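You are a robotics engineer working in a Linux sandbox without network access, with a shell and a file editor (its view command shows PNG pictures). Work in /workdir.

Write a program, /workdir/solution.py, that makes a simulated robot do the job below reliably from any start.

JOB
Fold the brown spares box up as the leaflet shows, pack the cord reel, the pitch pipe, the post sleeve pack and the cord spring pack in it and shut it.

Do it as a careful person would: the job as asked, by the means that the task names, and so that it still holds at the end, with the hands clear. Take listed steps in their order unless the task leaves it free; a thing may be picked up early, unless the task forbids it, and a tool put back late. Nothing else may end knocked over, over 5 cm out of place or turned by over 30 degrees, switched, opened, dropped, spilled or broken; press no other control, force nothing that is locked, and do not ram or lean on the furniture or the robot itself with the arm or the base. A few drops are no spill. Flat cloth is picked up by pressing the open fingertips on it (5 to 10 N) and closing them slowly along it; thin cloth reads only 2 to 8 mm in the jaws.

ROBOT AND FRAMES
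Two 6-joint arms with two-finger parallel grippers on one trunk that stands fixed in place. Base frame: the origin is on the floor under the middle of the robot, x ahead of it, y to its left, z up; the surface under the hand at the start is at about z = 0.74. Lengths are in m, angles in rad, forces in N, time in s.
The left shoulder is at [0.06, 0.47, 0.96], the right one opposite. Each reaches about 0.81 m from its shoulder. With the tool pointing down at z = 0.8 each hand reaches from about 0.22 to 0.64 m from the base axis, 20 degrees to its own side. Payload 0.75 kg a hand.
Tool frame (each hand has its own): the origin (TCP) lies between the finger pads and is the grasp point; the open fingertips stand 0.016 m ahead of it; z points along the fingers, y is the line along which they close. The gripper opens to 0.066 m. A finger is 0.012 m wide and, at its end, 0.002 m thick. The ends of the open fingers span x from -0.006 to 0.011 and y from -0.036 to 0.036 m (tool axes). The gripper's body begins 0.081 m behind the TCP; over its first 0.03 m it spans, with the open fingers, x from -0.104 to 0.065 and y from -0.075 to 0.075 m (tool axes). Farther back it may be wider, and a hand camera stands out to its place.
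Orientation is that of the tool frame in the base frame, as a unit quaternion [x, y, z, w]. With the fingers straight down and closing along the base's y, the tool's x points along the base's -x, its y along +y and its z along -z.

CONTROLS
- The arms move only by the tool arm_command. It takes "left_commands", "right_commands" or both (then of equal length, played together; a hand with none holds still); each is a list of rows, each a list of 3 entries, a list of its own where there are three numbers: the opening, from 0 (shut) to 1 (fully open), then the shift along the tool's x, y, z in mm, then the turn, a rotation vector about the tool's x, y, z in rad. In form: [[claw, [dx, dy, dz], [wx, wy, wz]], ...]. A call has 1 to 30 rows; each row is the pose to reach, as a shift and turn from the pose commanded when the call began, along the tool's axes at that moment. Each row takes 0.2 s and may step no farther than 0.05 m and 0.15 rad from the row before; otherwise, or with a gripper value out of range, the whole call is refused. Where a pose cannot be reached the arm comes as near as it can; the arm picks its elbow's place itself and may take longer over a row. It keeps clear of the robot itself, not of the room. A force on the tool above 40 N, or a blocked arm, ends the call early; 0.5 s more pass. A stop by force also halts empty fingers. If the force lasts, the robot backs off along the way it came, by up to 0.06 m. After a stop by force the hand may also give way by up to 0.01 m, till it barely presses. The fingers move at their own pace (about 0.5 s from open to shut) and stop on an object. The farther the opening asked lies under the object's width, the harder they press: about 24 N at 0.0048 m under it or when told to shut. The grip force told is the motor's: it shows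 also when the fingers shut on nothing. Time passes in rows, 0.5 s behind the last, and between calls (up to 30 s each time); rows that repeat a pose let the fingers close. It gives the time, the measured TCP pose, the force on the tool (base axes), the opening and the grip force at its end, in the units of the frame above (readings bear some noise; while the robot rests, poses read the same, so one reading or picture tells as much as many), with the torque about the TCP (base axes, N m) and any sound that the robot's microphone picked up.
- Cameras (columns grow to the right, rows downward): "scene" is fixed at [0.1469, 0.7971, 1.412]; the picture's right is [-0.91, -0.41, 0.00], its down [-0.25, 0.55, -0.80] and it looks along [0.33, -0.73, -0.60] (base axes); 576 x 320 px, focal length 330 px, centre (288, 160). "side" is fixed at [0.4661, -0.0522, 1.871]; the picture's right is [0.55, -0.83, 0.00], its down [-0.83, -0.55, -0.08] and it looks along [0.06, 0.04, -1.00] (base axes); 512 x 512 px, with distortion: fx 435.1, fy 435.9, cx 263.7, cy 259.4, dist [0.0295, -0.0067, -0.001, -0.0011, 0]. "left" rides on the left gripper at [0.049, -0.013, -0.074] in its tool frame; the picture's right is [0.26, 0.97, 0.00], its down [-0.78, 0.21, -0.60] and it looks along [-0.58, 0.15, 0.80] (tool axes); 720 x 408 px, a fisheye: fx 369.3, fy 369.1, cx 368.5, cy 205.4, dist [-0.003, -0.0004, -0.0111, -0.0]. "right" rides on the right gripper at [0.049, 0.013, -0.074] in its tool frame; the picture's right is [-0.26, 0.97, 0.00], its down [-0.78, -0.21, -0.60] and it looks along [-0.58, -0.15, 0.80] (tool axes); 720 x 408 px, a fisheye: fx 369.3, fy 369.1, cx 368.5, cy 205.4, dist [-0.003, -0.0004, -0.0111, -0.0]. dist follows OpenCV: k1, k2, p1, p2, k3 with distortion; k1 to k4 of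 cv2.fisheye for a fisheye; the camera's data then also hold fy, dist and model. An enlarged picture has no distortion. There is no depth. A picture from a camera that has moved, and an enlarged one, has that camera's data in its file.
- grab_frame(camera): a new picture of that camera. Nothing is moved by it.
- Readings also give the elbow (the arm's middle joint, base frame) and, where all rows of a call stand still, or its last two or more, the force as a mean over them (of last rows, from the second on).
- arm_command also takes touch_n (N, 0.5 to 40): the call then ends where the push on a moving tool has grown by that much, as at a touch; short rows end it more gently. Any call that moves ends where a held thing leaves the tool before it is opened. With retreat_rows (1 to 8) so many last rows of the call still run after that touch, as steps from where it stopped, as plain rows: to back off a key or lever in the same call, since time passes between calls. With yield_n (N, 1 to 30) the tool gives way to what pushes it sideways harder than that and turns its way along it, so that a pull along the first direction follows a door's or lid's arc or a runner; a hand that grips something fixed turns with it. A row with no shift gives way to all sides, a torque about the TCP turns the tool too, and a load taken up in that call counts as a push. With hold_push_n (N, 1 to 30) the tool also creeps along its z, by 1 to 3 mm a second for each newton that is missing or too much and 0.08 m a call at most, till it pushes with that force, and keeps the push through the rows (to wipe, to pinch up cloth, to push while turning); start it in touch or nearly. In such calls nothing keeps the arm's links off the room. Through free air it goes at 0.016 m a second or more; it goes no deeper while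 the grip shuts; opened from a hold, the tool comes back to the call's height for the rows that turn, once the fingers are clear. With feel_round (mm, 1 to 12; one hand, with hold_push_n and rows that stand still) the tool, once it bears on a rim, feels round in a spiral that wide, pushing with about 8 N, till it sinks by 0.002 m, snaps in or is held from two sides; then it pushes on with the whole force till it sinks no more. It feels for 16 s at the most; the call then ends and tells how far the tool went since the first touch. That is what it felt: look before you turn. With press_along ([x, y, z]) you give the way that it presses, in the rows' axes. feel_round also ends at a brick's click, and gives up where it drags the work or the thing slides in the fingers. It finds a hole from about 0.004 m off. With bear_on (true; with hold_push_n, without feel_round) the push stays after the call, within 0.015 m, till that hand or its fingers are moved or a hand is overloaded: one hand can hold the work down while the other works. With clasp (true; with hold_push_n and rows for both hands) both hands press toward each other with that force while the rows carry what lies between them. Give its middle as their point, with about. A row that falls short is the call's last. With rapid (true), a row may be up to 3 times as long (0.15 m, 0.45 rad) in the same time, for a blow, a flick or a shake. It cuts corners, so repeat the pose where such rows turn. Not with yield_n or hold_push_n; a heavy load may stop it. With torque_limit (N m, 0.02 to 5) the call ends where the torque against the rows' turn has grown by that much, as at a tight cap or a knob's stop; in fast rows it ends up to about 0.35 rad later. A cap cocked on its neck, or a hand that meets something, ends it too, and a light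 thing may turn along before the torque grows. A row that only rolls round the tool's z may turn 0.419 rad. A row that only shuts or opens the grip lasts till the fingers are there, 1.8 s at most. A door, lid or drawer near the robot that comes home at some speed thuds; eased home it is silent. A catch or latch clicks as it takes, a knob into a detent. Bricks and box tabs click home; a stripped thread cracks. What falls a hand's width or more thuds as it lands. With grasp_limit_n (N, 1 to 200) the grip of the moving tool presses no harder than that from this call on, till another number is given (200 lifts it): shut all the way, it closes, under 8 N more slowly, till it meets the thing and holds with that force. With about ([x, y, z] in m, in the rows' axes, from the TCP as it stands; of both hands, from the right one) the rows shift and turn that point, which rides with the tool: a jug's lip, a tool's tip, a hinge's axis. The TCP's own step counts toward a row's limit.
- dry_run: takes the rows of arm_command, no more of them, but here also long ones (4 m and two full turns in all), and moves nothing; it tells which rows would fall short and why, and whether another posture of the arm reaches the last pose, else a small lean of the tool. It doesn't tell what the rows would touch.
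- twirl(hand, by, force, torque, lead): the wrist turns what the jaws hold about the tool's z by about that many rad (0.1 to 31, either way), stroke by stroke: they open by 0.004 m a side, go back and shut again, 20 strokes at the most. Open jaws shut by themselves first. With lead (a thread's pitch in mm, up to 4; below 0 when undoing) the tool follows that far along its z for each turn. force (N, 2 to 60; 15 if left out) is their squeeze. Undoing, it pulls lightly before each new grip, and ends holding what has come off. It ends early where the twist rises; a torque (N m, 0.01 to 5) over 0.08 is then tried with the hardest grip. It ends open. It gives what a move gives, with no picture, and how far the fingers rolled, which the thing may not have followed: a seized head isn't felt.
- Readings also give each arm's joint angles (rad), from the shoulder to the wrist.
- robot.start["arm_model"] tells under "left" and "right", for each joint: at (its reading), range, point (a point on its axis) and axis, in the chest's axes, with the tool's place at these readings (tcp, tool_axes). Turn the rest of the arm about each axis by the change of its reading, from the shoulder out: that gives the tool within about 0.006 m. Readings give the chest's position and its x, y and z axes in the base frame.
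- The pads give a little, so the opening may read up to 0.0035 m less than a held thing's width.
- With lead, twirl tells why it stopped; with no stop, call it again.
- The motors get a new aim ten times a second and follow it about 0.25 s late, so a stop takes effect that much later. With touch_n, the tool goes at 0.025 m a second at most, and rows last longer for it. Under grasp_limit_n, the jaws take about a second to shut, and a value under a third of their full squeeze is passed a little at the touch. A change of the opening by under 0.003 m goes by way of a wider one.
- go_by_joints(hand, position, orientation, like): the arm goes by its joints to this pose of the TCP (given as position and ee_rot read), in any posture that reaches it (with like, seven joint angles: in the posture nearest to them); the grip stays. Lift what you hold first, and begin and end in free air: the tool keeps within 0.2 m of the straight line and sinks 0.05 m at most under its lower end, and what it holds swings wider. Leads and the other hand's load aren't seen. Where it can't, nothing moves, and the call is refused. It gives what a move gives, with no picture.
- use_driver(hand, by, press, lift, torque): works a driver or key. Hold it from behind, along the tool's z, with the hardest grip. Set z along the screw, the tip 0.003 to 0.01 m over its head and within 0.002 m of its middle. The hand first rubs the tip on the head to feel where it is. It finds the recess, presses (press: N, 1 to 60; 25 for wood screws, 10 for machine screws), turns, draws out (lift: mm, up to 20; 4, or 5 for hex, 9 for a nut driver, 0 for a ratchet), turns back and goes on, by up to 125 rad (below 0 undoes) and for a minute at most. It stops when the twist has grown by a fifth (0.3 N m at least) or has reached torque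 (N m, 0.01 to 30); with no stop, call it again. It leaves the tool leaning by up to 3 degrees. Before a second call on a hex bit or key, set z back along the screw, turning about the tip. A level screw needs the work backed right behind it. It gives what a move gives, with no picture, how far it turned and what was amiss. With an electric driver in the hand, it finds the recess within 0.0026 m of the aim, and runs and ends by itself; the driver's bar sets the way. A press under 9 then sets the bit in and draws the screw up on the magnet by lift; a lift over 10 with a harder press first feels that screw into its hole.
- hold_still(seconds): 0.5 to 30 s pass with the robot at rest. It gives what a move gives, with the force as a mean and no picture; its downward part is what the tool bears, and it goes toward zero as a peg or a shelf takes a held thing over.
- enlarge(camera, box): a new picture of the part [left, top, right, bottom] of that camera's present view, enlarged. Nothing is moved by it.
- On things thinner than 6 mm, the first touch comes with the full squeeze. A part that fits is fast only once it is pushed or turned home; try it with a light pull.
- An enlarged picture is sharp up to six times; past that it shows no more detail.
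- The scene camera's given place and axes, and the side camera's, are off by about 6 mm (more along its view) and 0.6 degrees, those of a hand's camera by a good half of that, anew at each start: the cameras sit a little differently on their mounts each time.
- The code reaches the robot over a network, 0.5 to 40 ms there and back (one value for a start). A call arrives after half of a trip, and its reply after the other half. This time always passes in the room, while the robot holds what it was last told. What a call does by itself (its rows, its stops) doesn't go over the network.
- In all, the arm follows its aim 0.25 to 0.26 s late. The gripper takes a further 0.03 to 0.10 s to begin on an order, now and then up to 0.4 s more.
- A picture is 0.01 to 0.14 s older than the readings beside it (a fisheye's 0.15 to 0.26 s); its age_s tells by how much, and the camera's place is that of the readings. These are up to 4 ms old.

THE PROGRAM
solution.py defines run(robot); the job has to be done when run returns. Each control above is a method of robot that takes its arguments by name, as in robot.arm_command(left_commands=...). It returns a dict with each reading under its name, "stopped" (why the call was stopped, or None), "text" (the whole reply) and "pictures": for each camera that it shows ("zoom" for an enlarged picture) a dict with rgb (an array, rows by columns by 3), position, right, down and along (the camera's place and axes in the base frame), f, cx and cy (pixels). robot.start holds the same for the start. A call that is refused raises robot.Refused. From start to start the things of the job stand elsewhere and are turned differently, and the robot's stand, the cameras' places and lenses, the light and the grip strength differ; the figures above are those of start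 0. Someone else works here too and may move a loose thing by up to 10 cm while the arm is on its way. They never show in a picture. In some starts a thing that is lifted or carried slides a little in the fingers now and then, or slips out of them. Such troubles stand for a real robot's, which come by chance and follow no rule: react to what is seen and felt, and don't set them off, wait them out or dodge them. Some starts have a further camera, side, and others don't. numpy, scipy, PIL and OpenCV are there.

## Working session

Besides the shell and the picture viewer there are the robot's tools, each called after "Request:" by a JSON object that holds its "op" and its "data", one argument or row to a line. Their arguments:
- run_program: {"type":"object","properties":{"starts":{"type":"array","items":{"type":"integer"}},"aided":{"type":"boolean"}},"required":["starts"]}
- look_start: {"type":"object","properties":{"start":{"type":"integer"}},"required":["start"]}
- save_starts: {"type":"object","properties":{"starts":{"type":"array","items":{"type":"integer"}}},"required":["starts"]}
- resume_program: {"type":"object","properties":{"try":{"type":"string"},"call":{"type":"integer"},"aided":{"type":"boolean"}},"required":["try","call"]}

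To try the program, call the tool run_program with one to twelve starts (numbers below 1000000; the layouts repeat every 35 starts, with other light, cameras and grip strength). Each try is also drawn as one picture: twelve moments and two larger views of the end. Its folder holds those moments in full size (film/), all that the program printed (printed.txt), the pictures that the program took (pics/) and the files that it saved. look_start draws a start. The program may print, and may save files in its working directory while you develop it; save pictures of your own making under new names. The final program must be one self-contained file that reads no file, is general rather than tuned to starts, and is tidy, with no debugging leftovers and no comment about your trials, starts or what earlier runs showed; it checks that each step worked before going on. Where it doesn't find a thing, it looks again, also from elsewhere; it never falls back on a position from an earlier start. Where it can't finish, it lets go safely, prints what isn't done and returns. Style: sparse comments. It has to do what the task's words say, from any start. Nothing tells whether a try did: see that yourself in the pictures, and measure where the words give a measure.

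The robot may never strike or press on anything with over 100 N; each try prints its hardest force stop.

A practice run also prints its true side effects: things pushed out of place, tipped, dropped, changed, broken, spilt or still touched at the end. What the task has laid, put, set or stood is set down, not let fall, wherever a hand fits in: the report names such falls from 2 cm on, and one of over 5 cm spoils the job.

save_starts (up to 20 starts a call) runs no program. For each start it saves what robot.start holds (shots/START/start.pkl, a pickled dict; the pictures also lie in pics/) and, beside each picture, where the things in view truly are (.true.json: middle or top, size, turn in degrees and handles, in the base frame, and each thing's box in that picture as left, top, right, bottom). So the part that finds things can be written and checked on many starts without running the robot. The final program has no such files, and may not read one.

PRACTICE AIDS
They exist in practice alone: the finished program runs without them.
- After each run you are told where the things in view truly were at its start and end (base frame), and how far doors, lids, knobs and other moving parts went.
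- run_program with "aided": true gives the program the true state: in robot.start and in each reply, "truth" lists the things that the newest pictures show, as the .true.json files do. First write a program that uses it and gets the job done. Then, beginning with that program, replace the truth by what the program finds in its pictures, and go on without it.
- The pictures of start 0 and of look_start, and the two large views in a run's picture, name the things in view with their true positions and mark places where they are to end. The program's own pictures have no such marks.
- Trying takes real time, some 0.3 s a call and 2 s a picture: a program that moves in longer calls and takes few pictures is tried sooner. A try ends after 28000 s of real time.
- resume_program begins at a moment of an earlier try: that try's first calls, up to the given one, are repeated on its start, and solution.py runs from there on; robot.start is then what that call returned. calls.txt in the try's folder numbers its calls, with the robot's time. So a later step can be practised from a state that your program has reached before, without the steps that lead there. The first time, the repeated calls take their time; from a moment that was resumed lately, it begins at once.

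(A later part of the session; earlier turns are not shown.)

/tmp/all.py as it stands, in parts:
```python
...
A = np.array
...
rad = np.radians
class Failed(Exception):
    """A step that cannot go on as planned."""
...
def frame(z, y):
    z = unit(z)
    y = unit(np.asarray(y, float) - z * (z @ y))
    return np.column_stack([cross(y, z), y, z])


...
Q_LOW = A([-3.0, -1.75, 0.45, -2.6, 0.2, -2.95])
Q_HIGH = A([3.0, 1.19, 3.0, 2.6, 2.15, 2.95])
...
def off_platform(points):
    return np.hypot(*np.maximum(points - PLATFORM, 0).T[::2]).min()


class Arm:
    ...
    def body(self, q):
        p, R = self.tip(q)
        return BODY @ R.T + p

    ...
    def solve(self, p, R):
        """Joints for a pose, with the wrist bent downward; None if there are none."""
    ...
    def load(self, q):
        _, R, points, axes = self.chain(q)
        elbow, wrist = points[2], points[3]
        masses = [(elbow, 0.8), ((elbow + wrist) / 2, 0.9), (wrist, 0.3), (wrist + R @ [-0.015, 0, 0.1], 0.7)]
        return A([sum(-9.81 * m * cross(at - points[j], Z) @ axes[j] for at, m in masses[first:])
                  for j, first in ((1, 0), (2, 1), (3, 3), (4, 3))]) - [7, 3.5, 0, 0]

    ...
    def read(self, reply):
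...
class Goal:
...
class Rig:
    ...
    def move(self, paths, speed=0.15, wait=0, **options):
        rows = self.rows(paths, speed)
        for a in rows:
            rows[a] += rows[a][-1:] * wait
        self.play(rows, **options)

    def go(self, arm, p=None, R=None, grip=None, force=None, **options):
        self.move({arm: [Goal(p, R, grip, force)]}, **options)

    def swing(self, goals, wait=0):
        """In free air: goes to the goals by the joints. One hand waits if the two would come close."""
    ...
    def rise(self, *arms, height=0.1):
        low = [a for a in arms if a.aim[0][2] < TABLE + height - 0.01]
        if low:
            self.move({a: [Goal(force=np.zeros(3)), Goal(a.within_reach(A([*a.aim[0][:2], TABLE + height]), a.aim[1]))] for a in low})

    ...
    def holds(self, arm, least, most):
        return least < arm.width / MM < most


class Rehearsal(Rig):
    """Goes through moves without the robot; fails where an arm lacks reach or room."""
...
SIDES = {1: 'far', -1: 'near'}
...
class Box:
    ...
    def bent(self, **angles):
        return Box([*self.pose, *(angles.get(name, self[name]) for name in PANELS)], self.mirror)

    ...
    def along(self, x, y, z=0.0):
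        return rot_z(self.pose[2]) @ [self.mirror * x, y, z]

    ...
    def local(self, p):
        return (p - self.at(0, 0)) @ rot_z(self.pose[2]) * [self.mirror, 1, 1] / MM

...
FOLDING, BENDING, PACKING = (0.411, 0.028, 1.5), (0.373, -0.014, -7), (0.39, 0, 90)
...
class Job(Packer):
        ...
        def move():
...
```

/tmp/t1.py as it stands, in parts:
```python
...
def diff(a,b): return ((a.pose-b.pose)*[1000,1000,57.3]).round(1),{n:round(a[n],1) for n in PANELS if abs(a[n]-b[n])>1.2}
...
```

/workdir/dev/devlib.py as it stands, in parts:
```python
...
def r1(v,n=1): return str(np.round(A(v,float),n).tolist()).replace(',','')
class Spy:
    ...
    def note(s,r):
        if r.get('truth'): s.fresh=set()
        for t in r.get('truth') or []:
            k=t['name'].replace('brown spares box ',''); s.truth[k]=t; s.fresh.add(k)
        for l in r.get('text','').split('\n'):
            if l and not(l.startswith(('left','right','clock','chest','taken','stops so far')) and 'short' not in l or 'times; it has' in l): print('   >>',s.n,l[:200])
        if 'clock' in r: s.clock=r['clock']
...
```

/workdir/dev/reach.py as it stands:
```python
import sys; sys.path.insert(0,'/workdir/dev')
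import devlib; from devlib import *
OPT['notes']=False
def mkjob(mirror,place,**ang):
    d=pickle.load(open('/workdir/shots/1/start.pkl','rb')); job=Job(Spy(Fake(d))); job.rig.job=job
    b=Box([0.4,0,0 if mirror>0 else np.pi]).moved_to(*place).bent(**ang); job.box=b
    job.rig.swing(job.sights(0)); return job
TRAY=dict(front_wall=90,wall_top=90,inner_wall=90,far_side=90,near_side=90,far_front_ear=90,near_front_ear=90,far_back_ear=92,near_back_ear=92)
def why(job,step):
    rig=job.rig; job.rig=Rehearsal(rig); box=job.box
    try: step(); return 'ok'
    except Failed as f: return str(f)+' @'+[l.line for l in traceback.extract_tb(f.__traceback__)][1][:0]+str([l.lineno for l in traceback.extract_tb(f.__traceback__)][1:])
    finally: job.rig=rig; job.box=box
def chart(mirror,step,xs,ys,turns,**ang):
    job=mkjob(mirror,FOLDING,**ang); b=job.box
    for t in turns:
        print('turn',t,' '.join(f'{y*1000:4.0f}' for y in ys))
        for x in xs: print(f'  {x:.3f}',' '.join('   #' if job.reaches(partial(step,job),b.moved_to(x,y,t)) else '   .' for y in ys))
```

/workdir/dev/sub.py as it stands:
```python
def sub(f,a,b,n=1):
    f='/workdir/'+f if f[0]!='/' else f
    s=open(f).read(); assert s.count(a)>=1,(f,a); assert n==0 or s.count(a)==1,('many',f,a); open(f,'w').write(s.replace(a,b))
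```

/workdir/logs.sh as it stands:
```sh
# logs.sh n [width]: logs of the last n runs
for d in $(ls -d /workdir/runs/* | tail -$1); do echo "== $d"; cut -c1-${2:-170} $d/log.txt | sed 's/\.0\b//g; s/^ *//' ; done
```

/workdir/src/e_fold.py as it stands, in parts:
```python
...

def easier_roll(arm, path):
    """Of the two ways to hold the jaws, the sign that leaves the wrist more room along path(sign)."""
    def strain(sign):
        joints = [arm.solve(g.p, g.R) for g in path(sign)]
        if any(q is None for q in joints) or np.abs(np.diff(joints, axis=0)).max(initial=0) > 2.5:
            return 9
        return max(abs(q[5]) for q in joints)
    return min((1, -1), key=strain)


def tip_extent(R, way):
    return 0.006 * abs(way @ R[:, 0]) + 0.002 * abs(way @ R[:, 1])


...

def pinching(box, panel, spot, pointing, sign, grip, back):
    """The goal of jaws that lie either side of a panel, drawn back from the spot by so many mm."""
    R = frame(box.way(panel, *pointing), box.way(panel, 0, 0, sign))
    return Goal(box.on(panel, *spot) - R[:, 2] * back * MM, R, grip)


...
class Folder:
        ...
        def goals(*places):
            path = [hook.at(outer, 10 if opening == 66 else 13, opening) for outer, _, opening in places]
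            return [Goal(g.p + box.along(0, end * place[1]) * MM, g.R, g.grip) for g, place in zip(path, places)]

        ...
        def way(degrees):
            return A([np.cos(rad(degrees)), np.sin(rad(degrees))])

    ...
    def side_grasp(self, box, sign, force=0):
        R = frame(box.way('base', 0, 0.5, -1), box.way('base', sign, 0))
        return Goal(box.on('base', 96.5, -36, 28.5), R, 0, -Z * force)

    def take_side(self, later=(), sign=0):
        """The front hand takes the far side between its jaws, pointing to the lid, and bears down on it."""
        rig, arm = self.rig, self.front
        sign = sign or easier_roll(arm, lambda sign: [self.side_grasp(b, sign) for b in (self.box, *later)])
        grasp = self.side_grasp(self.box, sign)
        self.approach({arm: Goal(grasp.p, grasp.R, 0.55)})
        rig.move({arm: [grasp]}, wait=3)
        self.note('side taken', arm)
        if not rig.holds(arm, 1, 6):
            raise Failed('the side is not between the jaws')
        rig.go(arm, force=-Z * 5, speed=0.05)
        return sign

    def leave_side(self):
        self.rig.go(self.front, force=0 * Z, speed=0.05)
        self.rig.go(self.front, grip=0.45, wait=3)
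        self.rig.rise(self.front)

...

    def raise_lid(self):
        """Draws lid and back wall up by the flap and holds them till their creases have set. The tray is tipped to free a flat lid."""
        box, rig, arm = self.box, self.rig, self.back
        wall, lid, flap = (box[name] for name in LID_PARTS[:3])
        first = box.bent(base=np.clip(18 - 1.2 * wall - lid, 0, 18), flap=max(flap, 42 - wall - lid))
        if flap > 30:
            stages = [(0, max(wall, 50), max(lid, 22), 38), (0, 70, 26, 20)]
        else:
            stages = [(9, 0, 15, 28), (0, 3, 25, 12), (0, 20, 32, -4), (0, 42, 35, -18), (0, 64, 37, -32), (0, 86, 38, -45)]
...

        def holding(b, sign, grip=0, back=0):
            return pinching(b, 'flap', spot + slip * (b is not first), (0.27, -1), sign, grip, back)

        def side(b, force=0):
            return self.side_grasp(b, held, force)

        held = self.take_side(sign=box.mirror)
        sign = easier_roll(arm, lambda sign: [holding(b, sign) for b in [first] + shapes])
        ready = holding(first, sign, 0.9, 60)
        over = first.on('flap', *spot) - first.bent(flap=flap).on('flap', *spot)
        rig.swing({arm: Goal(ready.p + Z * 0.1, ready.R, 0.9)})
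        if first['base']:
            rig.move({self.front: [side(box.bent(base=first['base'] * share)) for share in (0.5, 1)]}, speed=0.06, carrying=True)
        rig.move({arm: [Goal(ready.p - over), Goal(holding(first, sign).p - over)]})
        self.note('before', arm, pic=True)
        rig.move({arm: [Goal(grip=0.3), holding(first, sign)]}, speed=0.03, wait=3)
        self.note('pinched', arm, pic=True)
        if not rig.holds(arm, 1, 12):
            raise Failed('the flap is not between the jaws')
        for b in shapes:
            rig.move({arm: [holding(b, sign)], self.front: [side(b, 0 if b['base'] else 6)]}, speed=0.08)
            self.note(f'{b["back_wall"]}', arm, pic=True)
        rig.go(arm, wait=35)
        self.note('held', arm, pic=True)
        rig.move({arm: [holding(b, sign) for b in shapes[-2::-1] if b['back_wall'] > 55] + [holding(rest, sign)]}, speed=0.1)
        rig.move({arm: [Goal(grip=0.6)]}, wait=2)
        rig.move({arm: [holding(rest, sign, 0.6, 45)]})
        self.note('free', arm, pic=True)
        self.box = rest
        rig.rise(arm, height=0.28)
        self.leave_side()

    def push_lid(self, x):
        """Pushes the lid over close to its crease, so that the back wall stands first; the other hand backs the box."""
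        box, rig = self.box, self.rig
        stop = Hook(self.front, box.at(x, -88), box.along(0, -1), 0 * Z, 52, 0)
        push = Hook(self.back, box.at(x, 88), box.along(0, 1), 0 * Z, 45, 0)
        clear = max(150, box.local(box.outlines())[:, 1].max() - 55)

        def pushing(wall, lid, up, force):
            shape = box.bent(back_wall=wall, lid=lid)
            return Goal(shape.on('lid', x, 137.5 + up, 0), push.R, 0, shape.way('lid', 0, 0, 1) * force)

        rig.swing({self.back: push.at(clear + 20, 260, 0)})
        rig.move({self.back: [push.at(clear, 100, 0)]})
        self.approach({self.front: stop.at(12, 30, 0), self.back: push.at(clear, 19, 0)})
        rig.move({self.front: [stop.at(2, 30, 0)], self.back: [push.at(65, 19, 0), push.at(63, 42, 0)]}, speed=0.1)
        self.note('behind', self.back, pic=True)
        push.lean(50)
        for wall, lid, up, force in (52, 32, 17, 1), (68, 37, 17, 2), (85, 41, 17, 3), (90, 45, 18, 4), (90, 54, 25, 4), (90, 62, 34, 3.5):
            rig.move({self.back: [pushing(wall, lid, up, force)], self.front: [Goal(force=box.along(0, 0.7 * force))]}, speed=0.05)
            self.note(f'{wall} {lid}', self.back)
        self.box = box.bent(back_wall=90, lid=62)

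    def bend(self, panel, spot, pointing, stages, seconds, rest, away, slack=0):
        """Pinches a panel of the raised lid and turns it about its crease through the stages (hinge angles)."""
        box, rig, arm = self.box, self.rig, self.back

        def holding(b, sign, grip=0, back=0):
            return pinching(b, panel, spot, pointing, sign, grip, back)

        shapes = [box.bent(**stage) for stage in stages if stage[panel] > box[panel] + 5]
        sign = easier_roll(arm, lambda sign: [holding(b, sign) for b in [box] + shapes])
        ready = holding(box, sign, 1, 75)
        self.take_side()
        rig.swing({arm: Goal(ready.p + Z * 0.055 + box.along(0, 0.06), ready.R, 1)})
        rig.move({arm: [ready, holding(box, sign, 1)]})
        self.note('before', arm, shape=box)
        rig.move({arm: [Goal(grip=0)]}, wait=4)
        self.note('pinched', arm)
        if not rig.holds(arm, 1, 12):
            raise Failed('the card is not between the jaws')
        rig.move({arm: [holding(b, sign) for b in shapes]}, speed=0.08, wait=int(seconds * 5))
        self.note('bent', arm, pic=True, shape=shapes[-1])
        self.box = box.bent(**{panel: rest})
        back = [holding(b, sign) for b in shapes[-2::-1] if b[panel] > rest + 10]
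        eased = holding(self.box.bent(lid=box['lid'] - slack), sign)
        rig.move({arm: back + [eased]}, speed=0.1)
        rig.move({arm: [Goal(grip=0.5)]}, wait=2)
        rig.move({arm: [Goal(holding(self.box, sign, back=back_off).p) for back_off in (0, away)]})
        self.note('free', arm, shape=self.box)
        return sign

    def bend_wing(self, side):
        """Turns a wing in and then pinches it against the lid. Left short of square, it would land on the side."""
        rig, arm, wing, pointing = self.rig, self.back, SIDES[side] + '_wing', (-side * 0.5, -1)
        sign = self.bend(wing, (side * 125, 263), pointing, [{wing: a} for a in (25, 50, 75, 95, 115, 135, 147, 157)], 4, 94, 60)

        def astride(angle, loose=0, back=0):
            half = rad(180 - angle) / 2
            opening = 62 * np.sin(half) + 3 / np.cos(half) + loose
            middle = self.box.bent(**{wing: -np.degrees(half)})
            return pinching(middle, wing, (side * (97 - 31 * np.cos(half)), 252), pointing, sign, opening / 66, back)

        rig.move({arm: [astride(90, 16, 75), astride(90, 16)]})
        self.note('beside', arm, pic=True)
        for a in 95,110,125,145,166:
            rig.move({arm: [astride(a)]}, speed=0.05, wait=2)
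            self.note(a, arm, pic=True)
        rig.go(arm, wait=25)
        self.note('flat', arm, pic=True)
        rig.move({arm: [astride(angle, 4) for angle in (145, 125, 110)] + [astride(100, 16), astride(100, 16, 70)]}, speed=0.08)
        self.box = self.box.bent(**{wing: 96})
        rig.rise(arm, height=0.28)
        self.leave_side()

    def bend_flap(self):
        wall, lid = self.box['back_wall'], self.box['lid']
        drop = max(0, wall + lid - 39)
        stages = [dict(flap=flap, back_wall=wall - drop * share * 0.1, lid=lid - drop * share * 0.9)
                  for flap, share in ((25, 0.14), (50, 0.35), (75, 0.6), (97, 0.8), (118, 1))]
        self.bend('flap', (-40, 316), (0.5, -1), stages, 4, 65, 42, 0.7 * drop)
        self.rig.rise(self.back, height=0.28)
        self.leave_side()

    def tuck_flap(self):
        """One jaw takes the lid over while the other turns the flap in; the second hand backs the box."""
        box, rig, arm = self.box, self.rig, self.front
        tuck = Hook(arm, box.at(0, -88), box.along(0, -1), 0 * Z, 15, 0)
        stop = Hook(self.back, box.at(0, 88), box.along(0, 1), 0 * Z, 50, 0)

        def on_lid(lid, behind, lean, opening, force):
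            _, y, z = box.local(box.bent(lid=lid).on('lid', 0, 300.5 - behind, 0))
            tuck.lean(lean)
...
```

```bash
cd /workdir && cat > /tmp/e.py <<'EOF'
import sys; sys.path.insert(0,'/workdir/dev')
from sub import sub
f='/workdir/src/e_fold.py'
s=open(f).read()
a=s.index('    def bend_wing'); b=s.index('    def bend_flap')
s=s[:a]+'''    def bend_wing(self, side):
        """Turns a wing in and then pinches it against the lid. Left short of square, it would land on the side."""
        rig, arm, wing = self.rig, self.back, SIDES[side] + '_wing'
        self.bend(wing, (side * 125, 263), (-side * 0.5, -1), [{wing: a} for a in (25, 50, 75, 95, 115, 135, 147, 157)], 4, 94, 60)

        def astride(sign, angle, loose=0, back=0):
            half = rad(180 - angle) / 2
            opening = 62 * np.sin(half) + 3 / np.cos(half) + loose
            middle, spot = self.box.bent(**{wing: -np.degrees(half)}), (side * (100.5 - 31 * np.cos(half)), 257)
            return pinching(middle, wing, spot, (-0.1 - side * 0.2, -1), sign, opening / 66, back)

        sign = easier_roll(arm, lambda sign: [astride(sign, 90, 0, 110), astride(sign, 90), astride(sign, 166)])
        rig.go(arm, arm.aim[0] + self.box.way('lid', 0, 1) * 0.05)
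        rig.swing({arm: astride(sign, 90, 16, 110)})
        rig.move({arm: [astride(sign, 90, 16)]})
        self.note('beside', arm, pic=True)
        for a in 95,110,125,145,166:
            rig.move({arm: [astride(sign, a)]}, speed=0.05, wait=2)
            self.note(a, arm, pic=True)
        rig.go(arm, wait=25)
        self.note('flat', arm, pic=True)
        path = [astride(sign, angle, loose) for angle, loose in ((145, 3), (125, 6), (110, 10), (100, 18))]
        rig.move({arm: path + [astride(sign, 100, 18, 90)]}, speed=0.08)
        self.box = self.box.bent(**{wing: 96})
        rig.rise(arm, height=0.28)
        self.leave_side()

'''+s[b:]
s=s.replace("""        self.note('free', arm, shape=self.box)
        return sign
""","""        self.note('free', arm, shape=self.box)
""")
open(f,'w').write(s)
EOF
python3 /tmp/e.py; cat src/*.py > /tmp/all.py; cat > /tmp/t.py <<'EOF'
import sys; sys.path.insert(0,'/workdir/dev')
from reach import *
for m in(1,):
 for BW,L in((40,20),(30,15),(48,27)):
  for name,step in(('far',lambda j:j.bend_wing(1)),('near',lambda j:j.bend_wing(-1))):
    print(BW,L,name); chart(m,step,[0.36,0.373,0.385],[-0.034,-0.014,0.006,0.03],[-15,-7],**TRAY,back_wall=BW,lid=L,flap=-10)
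    j=mkjob(m,BENDING,**TRAY,back_wall=BW,lid=L,flap=-10); print(why(j,partial(step,j)))
EOF
python3 /tmp/t.py | paste - - - - - - - - - - | sed 's/  */ /g'
```

```text
40 20 far	turn -15 -34 -14 6 30	 0.360 # # # #	 0.373 # # # #	 0.385 . # # #	turn -7 -34 -14 6 30	 0.360 # # # #	 0.373 # # # #	 0.385 # # # #	ok
40 20 near	turn -15 -34 -14 6 30	 0.360 # # # #	 0.373 # # # #	 0.385 . # # #	turn -7 -34 -14 6 30	 0.360 # # # #	 0.373 # # # #	 0.385 # # # #	ok
30 15 far	turn -15 -34 -14 6 30	 0.360 . . . .	 0.373 . . . .	 0.385 . . . .	turn -7 -34 -14 6 30	 0.360 . . . .	 0.373 . . . .	 0.385 . . . .	the left hand does not reach [0.491 0.358 0.958] @[5, 1321, 1301, 337]
30 15 near	turn -15 -34 -14 6 30	 0.360 . . . .	 0.373 . . . .	 0.385 . . . .	turn -7 -34 -14 6 30	 0.360 . . . .	 0.373 . . . .	 0.385 . . # #	the left hand has no room @[5, 1321, 1302, 326, 448]
48 27 far	turn -15 -34 -14 6 30	 0.360 # # # .	 0.373 # # # .	 0.385 . # . .	turn -7 -34 -14 6 30	 0.360 # # . .	 0.373 . . . .	 0.385 . . . .	the left hand does not reach [0.502 0.262 1.02 ] @[5, 1321, 1301, 337]
48 27 near	turn -15 -34 -14 6 30	 0.360 # # # #	 0.373 # # # #	 0.385 . # # #	turn -7 -34 -14 6 30	 0.360 # # # #	 0.373 # # # #	 0.385 # # # #	ok
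```

Request:
{"op": "resume_program", "data": {
  "try": "078_start2",
  "call": 431,
  "aided": true
}}

```text
start 2: the program ran to its end; ended at 797 s after 109 calls; force stops 1, the hardest at 40 N; side effects: none; picture: runs/086_start2/film.png
truly, at the start (base frame, m): brown spares box middle [0.395, 0.125, 0.741], turned 154.0 degrees; cord reel middle [0.444, 0.397, 0.751], turned -47.0 degrees; brown spares box inside top [0.394, 0.123, 0.743], turned 154.0 degrees; pitch pipe middle [0.598, 0.412, 0.749], turned -116.0 degrees; post sleeve pack middle [0.476, -0.25, 0.75], turned -134.0 degrees; cord spring pack middle [0.608, -0.254, 0.749], turned -126.0 degrees; brown spares box inner wall middle [0.47, 0.277, 0.741], turned to -0.0 degrees (shut 90.0, open 0.0); brown spares box wall top middle [0.458, 0.251, 0.741], turned to -0.0 degrees (shut 90.0, open 0.0); brown spares box front wall middle [0.445, 0.225, 0.741], turned to -0.0 degrees (shut 90.0, open 0.0); brown spares box right front ear middle [0.335, 0.279, 0.741], turned to -0.0 degrees (shut 90.0, open 0.0); brown spares box lid middle [0.298, -0.072, 0.741], turned to -0.0 degrees (shut 90.0, open 0.0); brown spares box left lid wing middle [0.397, -0.124, 0.741], turned to 0.0 degrees (shut 90.0, open 0.0); brown spares box back wall middle [0.345, 0.024, 0.741], turned to -0.0 degrees (shut 90.0, open 0.0); brown spares box left back ear middle [0.455, -0.03, 0.741], turned to 0.0 degrees (shut 90.0, open 0.0); brown spares box lid flap middle [0.253, -0.164, 0.741], turned to 0.0 degrees (shut 90.0, open 0.0); brown spares box left front ear middle [0.554, 0.172, 0.741], turned to -0.0 degrees (shut 90.0, open 0.0)
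truly, at the end (base frame, m): brown spares box middle [0.38, -0.033, 0.741], turned -179.0 degrees; cord reel middle [0.444, 0.449, 0.751], turned -39.0 degrees; brown spares box inside top [0.38, -0.035, 0.743], turned -179.0 degrees; pitch pipe middle [0.598, 0.412, 0.749], turned -116.0 degrees; post sleeve pack middle [0.561, -0.343, 0.75], turned -148.0 degrees; cord spring pack middle [0.59, -0.435, 0.749], turned -144.0 degrees; brown spares box right lid wing middle [0.291, -0.227, 0.821], turned to 85.2 degrees (shut 90.0, open 0.0); brown spares box wall top middle [0.378, 0.05, 0.793], turned to 88.5 degrees (shut 90.0, open 0.0); brown spares box lid flap middle [0.387, -0.317, 0.862], turned to -12.2 degrees (shut 90.0, open 0.0); brown spares box front wall middle [0.378, 0.054, 0.767], turned to 89.4 degrees (shut 90.0, open 0.0); brown spares box inner wall middle [0.378, 0.046, 0.768], turned to 90.6 degrees (shut 90.0, open 0.0); brown spares box lid middle [0.385, -0.234, 0.803], turned to 24.8 degrees (shut 90.0, open 0.0); brown spares box right back ear middle [0.314, -0.116, 0.767], turned to 94.1 degrees (shut 90.0, open 0.0); brown spares box right side middle [0.284, -0.036, 0.767], turned to 90.3 degrees (shut 90.0, open 0.0); brown spares box left side middle [0.476, -0.031, 0.767], turned to 90.5 degrees (shut 90.0, open 0.0); brown spares box left lid wing middle [0.475, -0.222, 0.821], turned to 95.5 degrees (shut 90.0, open 0.0)
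truly, parts that move: brown spares box inner wall turns from 90 (shut) to 0 (open) degrees: -0 at the start, -0 to 90.6 on the way, 90.6 at the end; brown spares box wall top turns from 90 (shut) to 0 (open) degrees: -0 at the start, -0 to 88.6 on the way, 88.5 at the end; brown spares box front wall turns from 90 (shut) to 0 (open) degrees: -0 at the start, -0 to 89.4 on the way, 89.4 at the end; brown spares box right front ear turns from 90 (shut) to 0 (open) degrees: -0 at the start, -0 to -0 on the way, -0 at the end; brown spares box lid turns from 90 (shut) to 0 (open) degrees: -0 at the start, -0 to 63.4 on the way, 24.8 at the end; brown spares box left lid wing turns from 90 (shut) to 0 (open) degrees: 0 at the start, -0.1 to 162.5 on the way, 95.5 at the end; brown spares box back wall turns from 90 (shut) to 0 (open) degrees: -0 at the start, -0 to 46.8 on the way, 13 at the end; brown spares box left back ear turns from 90 (shut) to 0 (open) degrees: 0 at the start, 0 to 93.1 on the way, 92.8 at the end
halted
```

```bash
cd /workdir; ./logs.sh 1 175 | grep -v "width \|near: \|found"
```

```text
== /workdir/runs/086_start2
resumed /workdir/runs/084_start2/state_0431.pkl
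[431] t=650 real=1 folding the far wing in
[440] side taken: p [97 -36 30] err [0.9 -0.2 1.3] F [5 5 -1] w 1.9 N 33 BW=43 d[6.4 0.1 -0.1]
[444] before: p [124 179 150] err [-1.3 -0.2 0] F [3 -1 3] w 65.9 N 0 BW=43 d[5.4 1.1 0.6]
[446] pinched: p [123 179 148] err [-2.2 -0.5 -2.3] F [4 -2 3] w 1.9 N 33 lid=19 BW=43 d[5.4 1.1 0.6]
[450] bent: p [65 173 154] err [3.6 5.4 -2.3] F [6 -5 -2] w 2.4 N 33 lid=14 FWG=151 flap=-31 d[2.4 2.1 -0.1]
[454] free: p [88 150 223] err [-0.2 -0.8 -1.9] F [-0 1 -5] w 32.7 N 0 lid=19 FWG=88 flap=-1 d[6.4 3.1 -0.1]
[459] beside: p [82 170 150] err [-0.9 1.8 0.7] F [1 -0 3] w 63.7 N 0 lid=19 FWG=88 flap=-1 d[6.4 4.1 0]
[461] 95: p [82 169 148] err [0.1 1.3 -0.8] F [-3 2 1] w 45.9 N 0 lid=19 FWG=91 BW=44 flap=-1 d[6.4 5.1 -0.6]
[463] 110: p [80 169 149] err [1.8 1.4 -0.4] F [-6 4 0] w 38.9 N 0 lid=19 FWG=97 BW=43 flap=-1 d[5.4 5.1 -1.4]
[465] 125: p [78 170 148] err [3.3 1.3 -0.3] F [-6 5 1] w 32.1 N 1 lid=19 FWG=107 BW=43 flap=-1 d[4.4 6.1 -1.6]
[467] 145: p [74 172 147] err [2.5 1.1 -0.5] F [-5 4 0] w 22.1 N 3 lid=19 FWG=122 BW=42 flap=-1 d[3.4 7.1 -2]
>> 468 stopped in row 3 (right hand): the held thing left the tool; the commanded pose is now the measured one
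[470] 166: p [73 175 145] err [3.1 1.5 -1] F [-1 3 2] w 8.9 N 5 lid=20 FWG=158 BW=42 flap=-1 d[4.4 7.1 -2]
[473] flat: p [72 174 144] err [1.8 0.4 -1.6] F [-1 2 2] w 9.2 N 4 lid=21 FWG=162 BW=41 flap=-1 d[5.4 6.1 -1.4]
[482] t=719 fit [369.8 -20.8 170.4] err [-6.2 -0.8 0.4] BW=43 lid=14(18) flap=1(-1) FWG=94(96) n=429/525 mis=0.001
[482] t=719 real=152 folding the near wing in
[491] side taken: p [96 -37 29] err [-0.2 -0.9 0.2] F [8 6 1] w 1.9 N 33 BW=40 flap=-1 d[5.2 -0.2 0.2]
[496] before: p [-127 193 142] err [-2.4 0.3 0.2] F [-1 6 -0] w 65.9 N 0 lid=18 BW=40 flap=-1 d[4.2 0.8 0.9]
[498] pinched: p [-127 191 141] err [-2.3 -1.4 -0.6] F [-1 5 1] w 1.9 N 33 lid=17 flap=-1 d[4.2 2.8 1]
[502] bent: p [-64 181 147] err [-2.5 -0.7 -1.4] F [-1 -1 2] w 2.4 N 33 lid=19 BW=33 flap=-23 NW=147 d[0.2 5.8 -2.4]
[506] free: p [-88 171 218] err [0.1 -0.5 -1.2] F [-1 0 -5] w 32.7 N 0 lid=17 BW=38 flap=-6 NW=85 d[3.2 2.8 0.2]
>> 509 stopped in row 4 (right hand): the force on the tool passed its limit at 40 N (the readings are from after the stop); the commanded pose is now the measured one
[509] FAILED: stopped in row 4 (right hand): the force on the tool passed its limit at 40 N (the readings are from after the stop); the commanded pose is now the measured on
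[522] t=776 fit [382.1 9.5 168.8] err [-6.9 -2.5 0.1] BW=18 lid=20(25) flap=13(-12) NW=104(85) n=459/525 mis=0.004
[522] t=776 real=254 moving the box into reach
[531] side taken: p [98 -37 29] err [1.5 -0.8 0.7] F [0 -0 2] w 1.9 N 34 lid=25 BW=13 d[6.9 1.5 0.5]
[540] t=796 fit [374.1 -32.7 181.2] err [-5.9 0.3 -0.1] flap=13(-12) NW=104(85) n=445/599 mis=0.002
[540] t=796 real=285 folding the flap in
halted t=796 real=285
```

```bash
cd /workdir && cat > /tmp/t.py <<'EOF'
import sys; sys.path.insert(0,'/workdir/dev')
from reach import *
job,n,truth=pickle.load(open('/workdir/runs/086_start2/state_0482.pkl','rb'))
b=job.box
j=mkjob(-1,BENDING); j.box=b
sw=Rehearsal.swing
def swing(self,goals,wait=0):
    for a,g in goals.items():
        q=a.solve(g.p,g.R); print(a.name,r1(a.aim_q,2),r1(q,2)); print('    ',[r1(b.local(a.tip(x)[0]),0) for x in np.linspace(a.aim_q,q,7)])
    sw(self,goals,wait)
Rehearsal.swing=swing
print(why(j,partial(j.bend_wing,-1)))
EOF
python3 /tmp/t.py; ls runs/086_start2/pics | tail -22 | grep png | tr '\n' ' '
```

```text
left [-0.83 0.46 0.98 0.07 1.76 1.14] [-0.73 0.93 0.84 -0.43 1.15 1.14]
     ['[-4.0 -157.0 286.0]', '[14.0 -132.0 254.0]', '[31.0 -108.0 222.0]', '[48.0 -86.0 191.0]', '[64.0 -66.0 160.0]', '[80.0 -49.0 130.0]', '[96.0 -36.0 100.0]']
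right [0.81 0.23 1.33 -0.05 1.65 -0.9] [1.66 -0.88 2.6 -0.68 1.09 -0.95]
     ['[10.0 163.0 286.0]', '[-36.0 176.0 299.0]', '[-75.0 198.0 304.0]', '[-106.0 223.0 303.0]', '[-129.0 249.0 294.0]', '[-145.0 271.0 277.0]', '[-159.0 289.0 253.0]']
right [0.9 -0.14 1.88 0.08 1.32 -0.46] [0.58 -0.55 2.48 0.59 0.78 -0.35]
     ['[-88.0 199.0 261.0]', '[-92.0 206.0 255.0]', '[-94.0 214.0 250.0]', '[-96.0 221.0 245.0]', '[-96.0 228.0 240.0]', '[-94.0 237.0 235.0]', '[-90.0 247.0 229.0]']
ok
547_scene.png 551_zoom.png 555_scene.png 569_left.png 570_right.png 571_zoom.png 578_left.png 580_scene.png 587_left.png 588_right.png 589_zoom.png 
```

```bash
cd /workdir && cat > /tmp/e.py <<'EOF'
import sys; sys.path.insert(0,'/workdir/dev')
from sub import sub
f='/workdir/src/e_fold.py'
s=open(f).read()
a=s.index('    def bend_wing'); b=s.index('    def bend_flap')
s=s[:a]+'''    def bend_wing(self, side):
        """Turns a wing in and then pinches it against the lid. Left short of square, it would land on the side."""
        rig, arm, wing = self.rig, self.back, SIDES[side] + '_wing'
        self.bend(wing, (side * 125, 263), (-side * 0.5, -1), [{wing: a} for a in (25, 50, 75, 95, 115, 135, 151)], 4, 94, 60)

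        def astride(sign, angle, loose=0, aside=0, back=0):
            half = rad(180 - angle) / 2
            opening = 62 * np.sin(half) + 3 / np.cos(half) + loose
            middle, spot = self.box.bent(**{wing: -np.degrees(half)}), (side * (99 + aside - 31 * np.cos(half)), 257)
            return pinching(middle, wing, spot, (-0.1 - side * 0.2, -1), sign, opening / 66, back)

        sign = easier_roll(arm, lambda sign: [astride(sign, 90, 0, 40, 100), astride(sign, 90), astride(sign, 168)])
        rig.go(arm, arm.aim[0] + self.box.way('lid', 0, 1) * 0.05)
        rig.swing({arm: astride(sign, 90, 16, 40, 100)})
        rig.move({arm: [astride(sign, 90, 16, 40), astride(sign, 90, 16)]})
        self.note('beside', arm, pic=True)
        rig.move({arm: [astride(sign, angle) for angle in (95, 110, 125, 145, 160, 168)]}, speed=0.035, wait=35)
        self.note('flat', arm, pic=True)
        path = [astride(sign, angle, loose) for angle, loose in ((145, 3), (125, 6), (110, 10), (100, 18))]
        rig.move({arm: path + [astride(sign, 100, 18, 40), astride(sign, 100, 18, 40, 70)]}, speed=0.1)
        self.box = self.box.bent(**{wing: 96})
        rig.rise(arm, height=0.28)
        self.leave_side()

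'''+s[b:]
open(f,'w').write(s)
EOF
python3 /tmp/e.py; cat src/*.py > /tmp/all.py; cat > /tmp/t.py <<'EOF'
import sys; sys.path.insert(0,'/workdir/dev')
from reach import *
for m in(1,):
 for BW,L in((40,20),(33,24),(30,15),(48,27)):
  for name,step in(('far',lambda j:j.bend_wing(1)),('near',lambda j:j.bend_wing(-1)),('flap',lambda j:j.bend_flap())):
    print(BW,L,name); chart(m,step,[0.36,0.373,0.385],[-0.034,-0.014,0.006,0.03],[-15,-7],**TRAY,back_wall=BW,lid=L,flap=-10)
    j=mkjob(m,BENDING,**TRAY,back_wall=BW,lid=L,flap=-10); print(why(j,partial(step,j)))
EOF
python3 /tmp/t.py | paste - - - - - - - - - - | sed 's/  */ /g; s/-34 -14 6 30//g'
```

```text
40 20 far	turn -15 	 0.360 # # # #	 0.373 # # # #	 0.385 . # # #	turn -7 	 0.360 # # # #	 0.373 # # # #	 0.385 # # # #	ok
40 20 near	turn -15 	 0.360 . . . .	 0.373 # . . .	 0.385 . # . .	turn -7 	 0.360 # # # #	 0.373 # # # #	 0.385 # # # #	ok
40 20 flap	turn -15 	 0.360 # # # #	 0.373 # # # #	 0.385 . # # #	turn -7 	 0.360 . . . .	 0.373 . . . .	 0.385 . . . .	the left hand does not reach [0.294 0.237 0.944] @[5, 1347, 1302, 323, 271]
33 24 far	turn -15 	 0.360 # # # #	 0.373 # # # #	 0.385 . # # #	turn -7 	 0.360 # # # #	 0.373 # # # #	 0.385 # # # #	ok
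33 24 near	turn -15 	 0.360 . . . .	 0.373 . . . .	 0.385 . . . .	turn -7 	 0.360 # # # #	 0.373 # # # #	 0.385 # # # #	ok
33 24 flap	turn -15 	 0.360 # # # #	 0.373 # # # #	 0.385 . # # #	turn -7 	 0.360 . . . .	 0.373 . . . .	 0.385 . . . .	the left hand does not reach [0.292 0.25 0.934] @[5, 1347, 1302, 323, 271]
30 15 far	turn -15 	 0.360 . . . .	 0.373 . . . .	 0.385 . . . .	turn -7 	 0.360 . . . .	 0.373 # . . .	 0.385 # . . .	the left hand does not reach [0.491 0.358 0.958] @[5, 1321, 1301, 337]
30 15 near	turn -15 	 0.360 . . . .	 0.373 . . . .	 0.385 . . . .	turn -7 	 0.360 . . . .	 0.373 . . . .	 0.385 . . # #	the left hand has no room @[5, 1321, 1302, 326, 448]
30 15 flap	turn -15 	 0.360 . . . #	 0.373 . . . .	 0.385 . . . .	turn -7 	 0.360 . . . .	 0.373 . . . .	 0.385 . . . .	the left hand does not reach [0.302 0.264 0.893] @[5, 1347, 1308, 323, 271]
48 27 far	turn -15 	 0.360 # # # .	 0.373 # # # .	 0.385 . # . .	turn -7 	 0.360 # # . .	 0.373 . . . .	 0.385 . . . .	the left hand does not reach [0.502 0.262 1.02 ] @[5, 1321, 1301, 337]
48 27 near	turn -15 	 0.360 # # # #	 0.373 # # # #	 0.385 . # # #	turn -7 	 0.360 # # # #	 0.373 # # # #	 0.385 # # # #	ok
48 27 flap	turn -15 	 0.360 # # # #	 0.373 # # # #	 0.385 . # # #	turn -7 	 0.360 # # # #	 0.373 # # # #	 0.385 # # # #	ok
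```

```bash
cd /workdir && cat > /tmp/e.py <<'EOF'
import sys; sys.path.insert(0,'/workdir/dev')
from sub import sub
f='/workdir/src/e_fold.py'
s=open(f).read()
a=s.index('def easier_roll'); b=s.index('def tip_extent')
s=s[:a]+'''def easiest(arm, path, slants=(0,)):
    """Of the ways (sign, slant) to hold the jaws, the one that keeps the arm best off its limits along path(way)."""
    def strain(way):
        joints = [arm.solve(g.p, g.R) for g in path(way)]
        if any(q is None for q in joints) or np.abs(np.diff(joints, axis=0)).max(initial=0) > 1.6:
            return 9
        room = min(np.minimum(joints - Q_LOW, Q_HIGH - joints).min(), *(15 * off_platform(arm.body(q)) - 0.21 for q in joints))
        return 0.3 * abs(way[1] - slants[0]) + 0.01 * np.abs(joints).max(0)[5] - min(room, 0.25)
    return min(product((1, -1), slants), key=strain)


'''+s[b:]
open(f,'w').write(s)
sub(f,'''def pinching(box, panel, spot, pointing, sign, grip, back):
    """The goal of jaws that lie either side of a panel, drawn back from the spot by so many mm."""
    R = frame(box.way(panel, *pointing), box.way(panel, 0, 0, sign))
''','''def pinching(box, panel, spot, way, grip, back):
    """The goal of jaws that lie either side of a panel, drawn back from the spot by so many mm."""
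    sign, slant = way
    R = frame(box.way(panel, slant, -1), box.way(panel, 0, 0, sign))
''')
sub(f,"sign = sign or easier_roll(arm, lambda sign: [self.side_grasp(b, sign) for b in (self.box, *later)])",
      "sign = sign or easiest(arm, lambda way: [self.side_grasp(b, way[0]) for b in (self.box, *later)])[0]")
s=open(f).read()
a=s.index('    def raise_lid'); b=s.index('    def push_lid')
t=s[a:b].replace("def holding(b, sign, grip=0, back=0):","def holding(b, way, grip=0, back=0):").replace("(0.27, -1), sign, grip","way, grip")
t=t.replace("sign = easier_roll(arm, lambda sign: [holding(b, sign) for b in [first] + shapes])","way = easiest(arm, lambda way: [holding(first, way, back=60)] + [holding(b, way) for b in [first] + shapes], (0.27, 0.1, 0.45))")
t=t.replace("first, sign","first, way").replace("(b, sign","(b, way").replace("rest, sign","rest, way")
s=s[:a]+t+s[b:]
a=s.index('    def bend(self'); b=s.index('    def tuck_flap')
s=s[:a]+'''    def bend(self, panel, spot, slants, stages, seconds, rest, away, slack=0):
        """Pinches a panel of the raised lid and turns it about its crease through the stages (hinge angles)."""
        box, rig, arm = self.box, self.rig, self.back

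        def holding(b, way, grip=0, back=0):
            return pinching(b, panel, spot, way, grip, back)

        def coming(way):
            ready = holding(box, way, 1, 75)
            return [Goal(ready.p + box.along(0, 0.045, 0.05), ready.R, 1), ready, holding(box, way, 1)]

        shapes = [box.bent(**stage) for stage in stages if stage[panel] > box[panel] + 5]
        way = easiest(arm, lambda way: coming(way) + [holding(b, way) for b in shapes], slants)
        self.take_side()
        rig.swing({arm: coming(way)[0]})
        rig.move({arm: coming(way)[1:]})
        self.note('before', arm, shape=box)
        rig.move({arm: [Goal(grip=0)]}, wait=4)
        self.note('pinched', arm)
        if not rig.holds(arm, 1, 12):
            raise Failed('the card is not between the jaws')
        rig.move({arm: [holding(b, way) for b in shapes]}, speed=0.08, wait=int(seconds * 5))
        self.note('bent', arm, pic=True, shape=shapes[-1])
        self.box = box.bent(**{panel: rest})
        back = [holding(b, way) for b in shapes[-2::-1] if b[panel] > rest + 10]
        rig.move({arm: back + [holding(self.box.bent(lid=box['lid'] - slack), way)]}, speed=0.1)
        rig.move({arm: [Goal(grip=0.5)]}, wait=2)
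        rig.move({arm: [Goal(holding(self.box, way, back=back_off).p) for back_off in (0, away)]})
        self.note('free', arm, shape=self.box)

    def bend_wing(self, side):
        """Turns a wing in and then pinches it against the lid. Left short of square, it would land on the side."""
        rig, arm, wing = self.rig, self.back, SIDES[side] + '_wing'
        stages = [{wing: angle} for angle in (25, 50, 75, 95, 115, 135, 151)]
        self.bend(wing, (side * 125, 263), -side * A([0.5, 0.35, 0.65, 0.25]), stages, 4, 94, 60)

        def astride(way, angle, loose=0, aside=0, back=0):
            half = rad(180 - angle) / 2
            opening = 62 * np.sin(half) + 3 / np.cos(half) + loose
            spot = side * (99 + aside - 31 * np.cos(half)), 257
            return pinching(self.box.bent(**{wing: -np.degrees(half)}), wing, spot, way, opening / 66, back)

        def coming(way):
            return [astride(way, 90, 16, 40, 100), astride(way, 90, 16, 40), astride(way, 90, 16)]

        def closing(way):
            return [astride(way, angle) for angle in (95, 110, 125, 145, 160, 168)]

        way = easiest(arm, lambda way: coming(way) + closing(way), -side * A([0.25, 0.1, 0.4, 0]))
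        rig.go(arm, arm.aim[0] + self.box.way('lid', 0, 1) * 0.05)
        rig.swing({arm: coming(way)[0]})
        rig.move({arm: coming(way)[1:]})
        self.note('beside', arm, pic=True)
        rig.move({arm: closing(way)}, speed=0.035, wait=35)
        self.note('flat', arm, pic=True)
        leaving = (145, 3), (125, 6), (110, 10), (100, 18), (100, 18, 40), (100, 18, 40, 70)
        rig.move({arm: [astride(way, *stage) for stage in leaving]}, speed=0.1)
        self.box = self.box.bent(**{wing: 96})
        rig.rise(arm, height=0.26)
        self.leave_side()

    def bend_flap(self):
        wall, lid = self.box['back_wall'], self.box['lid']
        drop = max(0, wall + lid - 39)
        stages = [dict(flap=flap, back_wall=wall - drop * share * 0.1, lid=lid - drop * share * 0.9)
                  for flap, share in ((25, 0.14), (50, 0.35), (75, 0.6), (97, 0.8), (118, 1))]
        self.bend('flap', (-35, 316), (0.4, 0.5, 0.25, 0.1), stages, 4, 65, 42, 0.7 * drop)
        self.rig.rise(self.back, height=0.28)
        self.leave_side()

'''+s[b:]
open(f,'w').write(s)
EOF
python3 /tmp/e.py; cat src/*.py > /tmp/all.py; cat > /tmp/t.py <<'EOF'
import sys; sys.path.insert(0,'/workdir/dev')
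from reach import *
for m in(1,):
 for BW,L in((40,20),(33,24),(30,15),(48,27)):
  for name,step in(('far',lambda j:j.bend_wing(1)),('near',lambda j:j.bend_wing(-1)),('flap',lambda j:j.bend_flap())):
    print(BW,L,name); chart(m,step,[0.36,0.373,0.385],[-0.034,-0.014,0.006,0.03],[-15,-7],**TRAY,back_wall=BW,lid=L,flap=-10)
    j=mkjob(m,BENDING,**TRAY,back_wall=BW,lid=L,flap=-10); print(why(j,partial(step,j)))
EOF
time python3 /tmp/t.py | paste - - - - - - - - - - | sed 's/  */ /g; s/-34 -14 6 30//g'
```

```text
40 20 far	turn -15 	 0.360 # # # #	 0.373 # # # #	 0.385 . # # #	turn -7 	 0.360 # # # #	 0.373 # # # #	 0.385 # # # #	ok
40 20 near	turn -15 	 0.360 # # # #	 0.373 # # # #	 0.385 . # # #	turn -7 	 0.360 # # # #	 0.373 # # # #	 0.385 # # # #	ok
40 20 flap	turn -15 	 0.360 # # # #	 0.373 # # # #	 0.385 . # # #	turn -7 	 0.360 # # # #	 0.373 # # # #	 0.385 # # # #	ok
33 24 far	turn -15 	 0.360 # # # #	 0.373 # # # #	 0.385 . # # #	turn -7 	 0.360 # # # #	 0.373 # # # #	 0.385 # # # #	ok
33 24 near	turn -15 	 0.360 # # # .	 0.373 # # # #	 0.385 . # # #	turn -7 	 0.360 # # # #	 0.373 # # # #	 0.385 # # # #	ok
33 24 flap	turn -15 	 0.360 # # # #	 0.373 # # # #	 0.385 . # # #	turn -7 	 0.360 # # # #	 0.373 # # # #	 0.385 # # # #	ok
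30 15 far	turn -15 	 0.360 # # # #	 0.373 # # # #	 0.385 . # # #	turn -7 	 0.360 # # # #	 0.373 # # # #	 0.385 # # # #	ok
30 15 near	turn -15 	 0.360 . . . .	 0.373 . . . .	 0.385 . . . .	turn -7 	 0.360 . . . .	 0.373 . . . .	 0.385 # # # #	the left hand has no room @[5, 1326, 1307, 326, 448]
30 15 flap	turn -15 	 0.360 . . . .	 0.373 . . . .	 0.385 . . . .	turn -7 	 0.360 # # # #	 0.373 # # # #	 0.385 # # # #	ok
48 27 far	turn -15 	 0.360 # # # .	 0.373 # # # #	 0.385 . # # #	turn -7 	 0.360 # # # #	 0.373 # # # #	 0.385 # # # #	ok
48 27 near	turn -15 	 0.360 # # # #	 0.373 # # # #	 0.385 . # # #	turn -7 	 0.360 # # # #	 0.373 # # # #	 0.385 # # # #	ok
48 27 flap	turn -15 	 0.360 # # # #	 0.373 # # # #	 0.385 . # # #	turn -7 	 0.360 # # # #	 0.373 # # # #	 0.385 # # # #	ok
real	0m49.384s
user	0m48.727s
sys	0m0.666s
```

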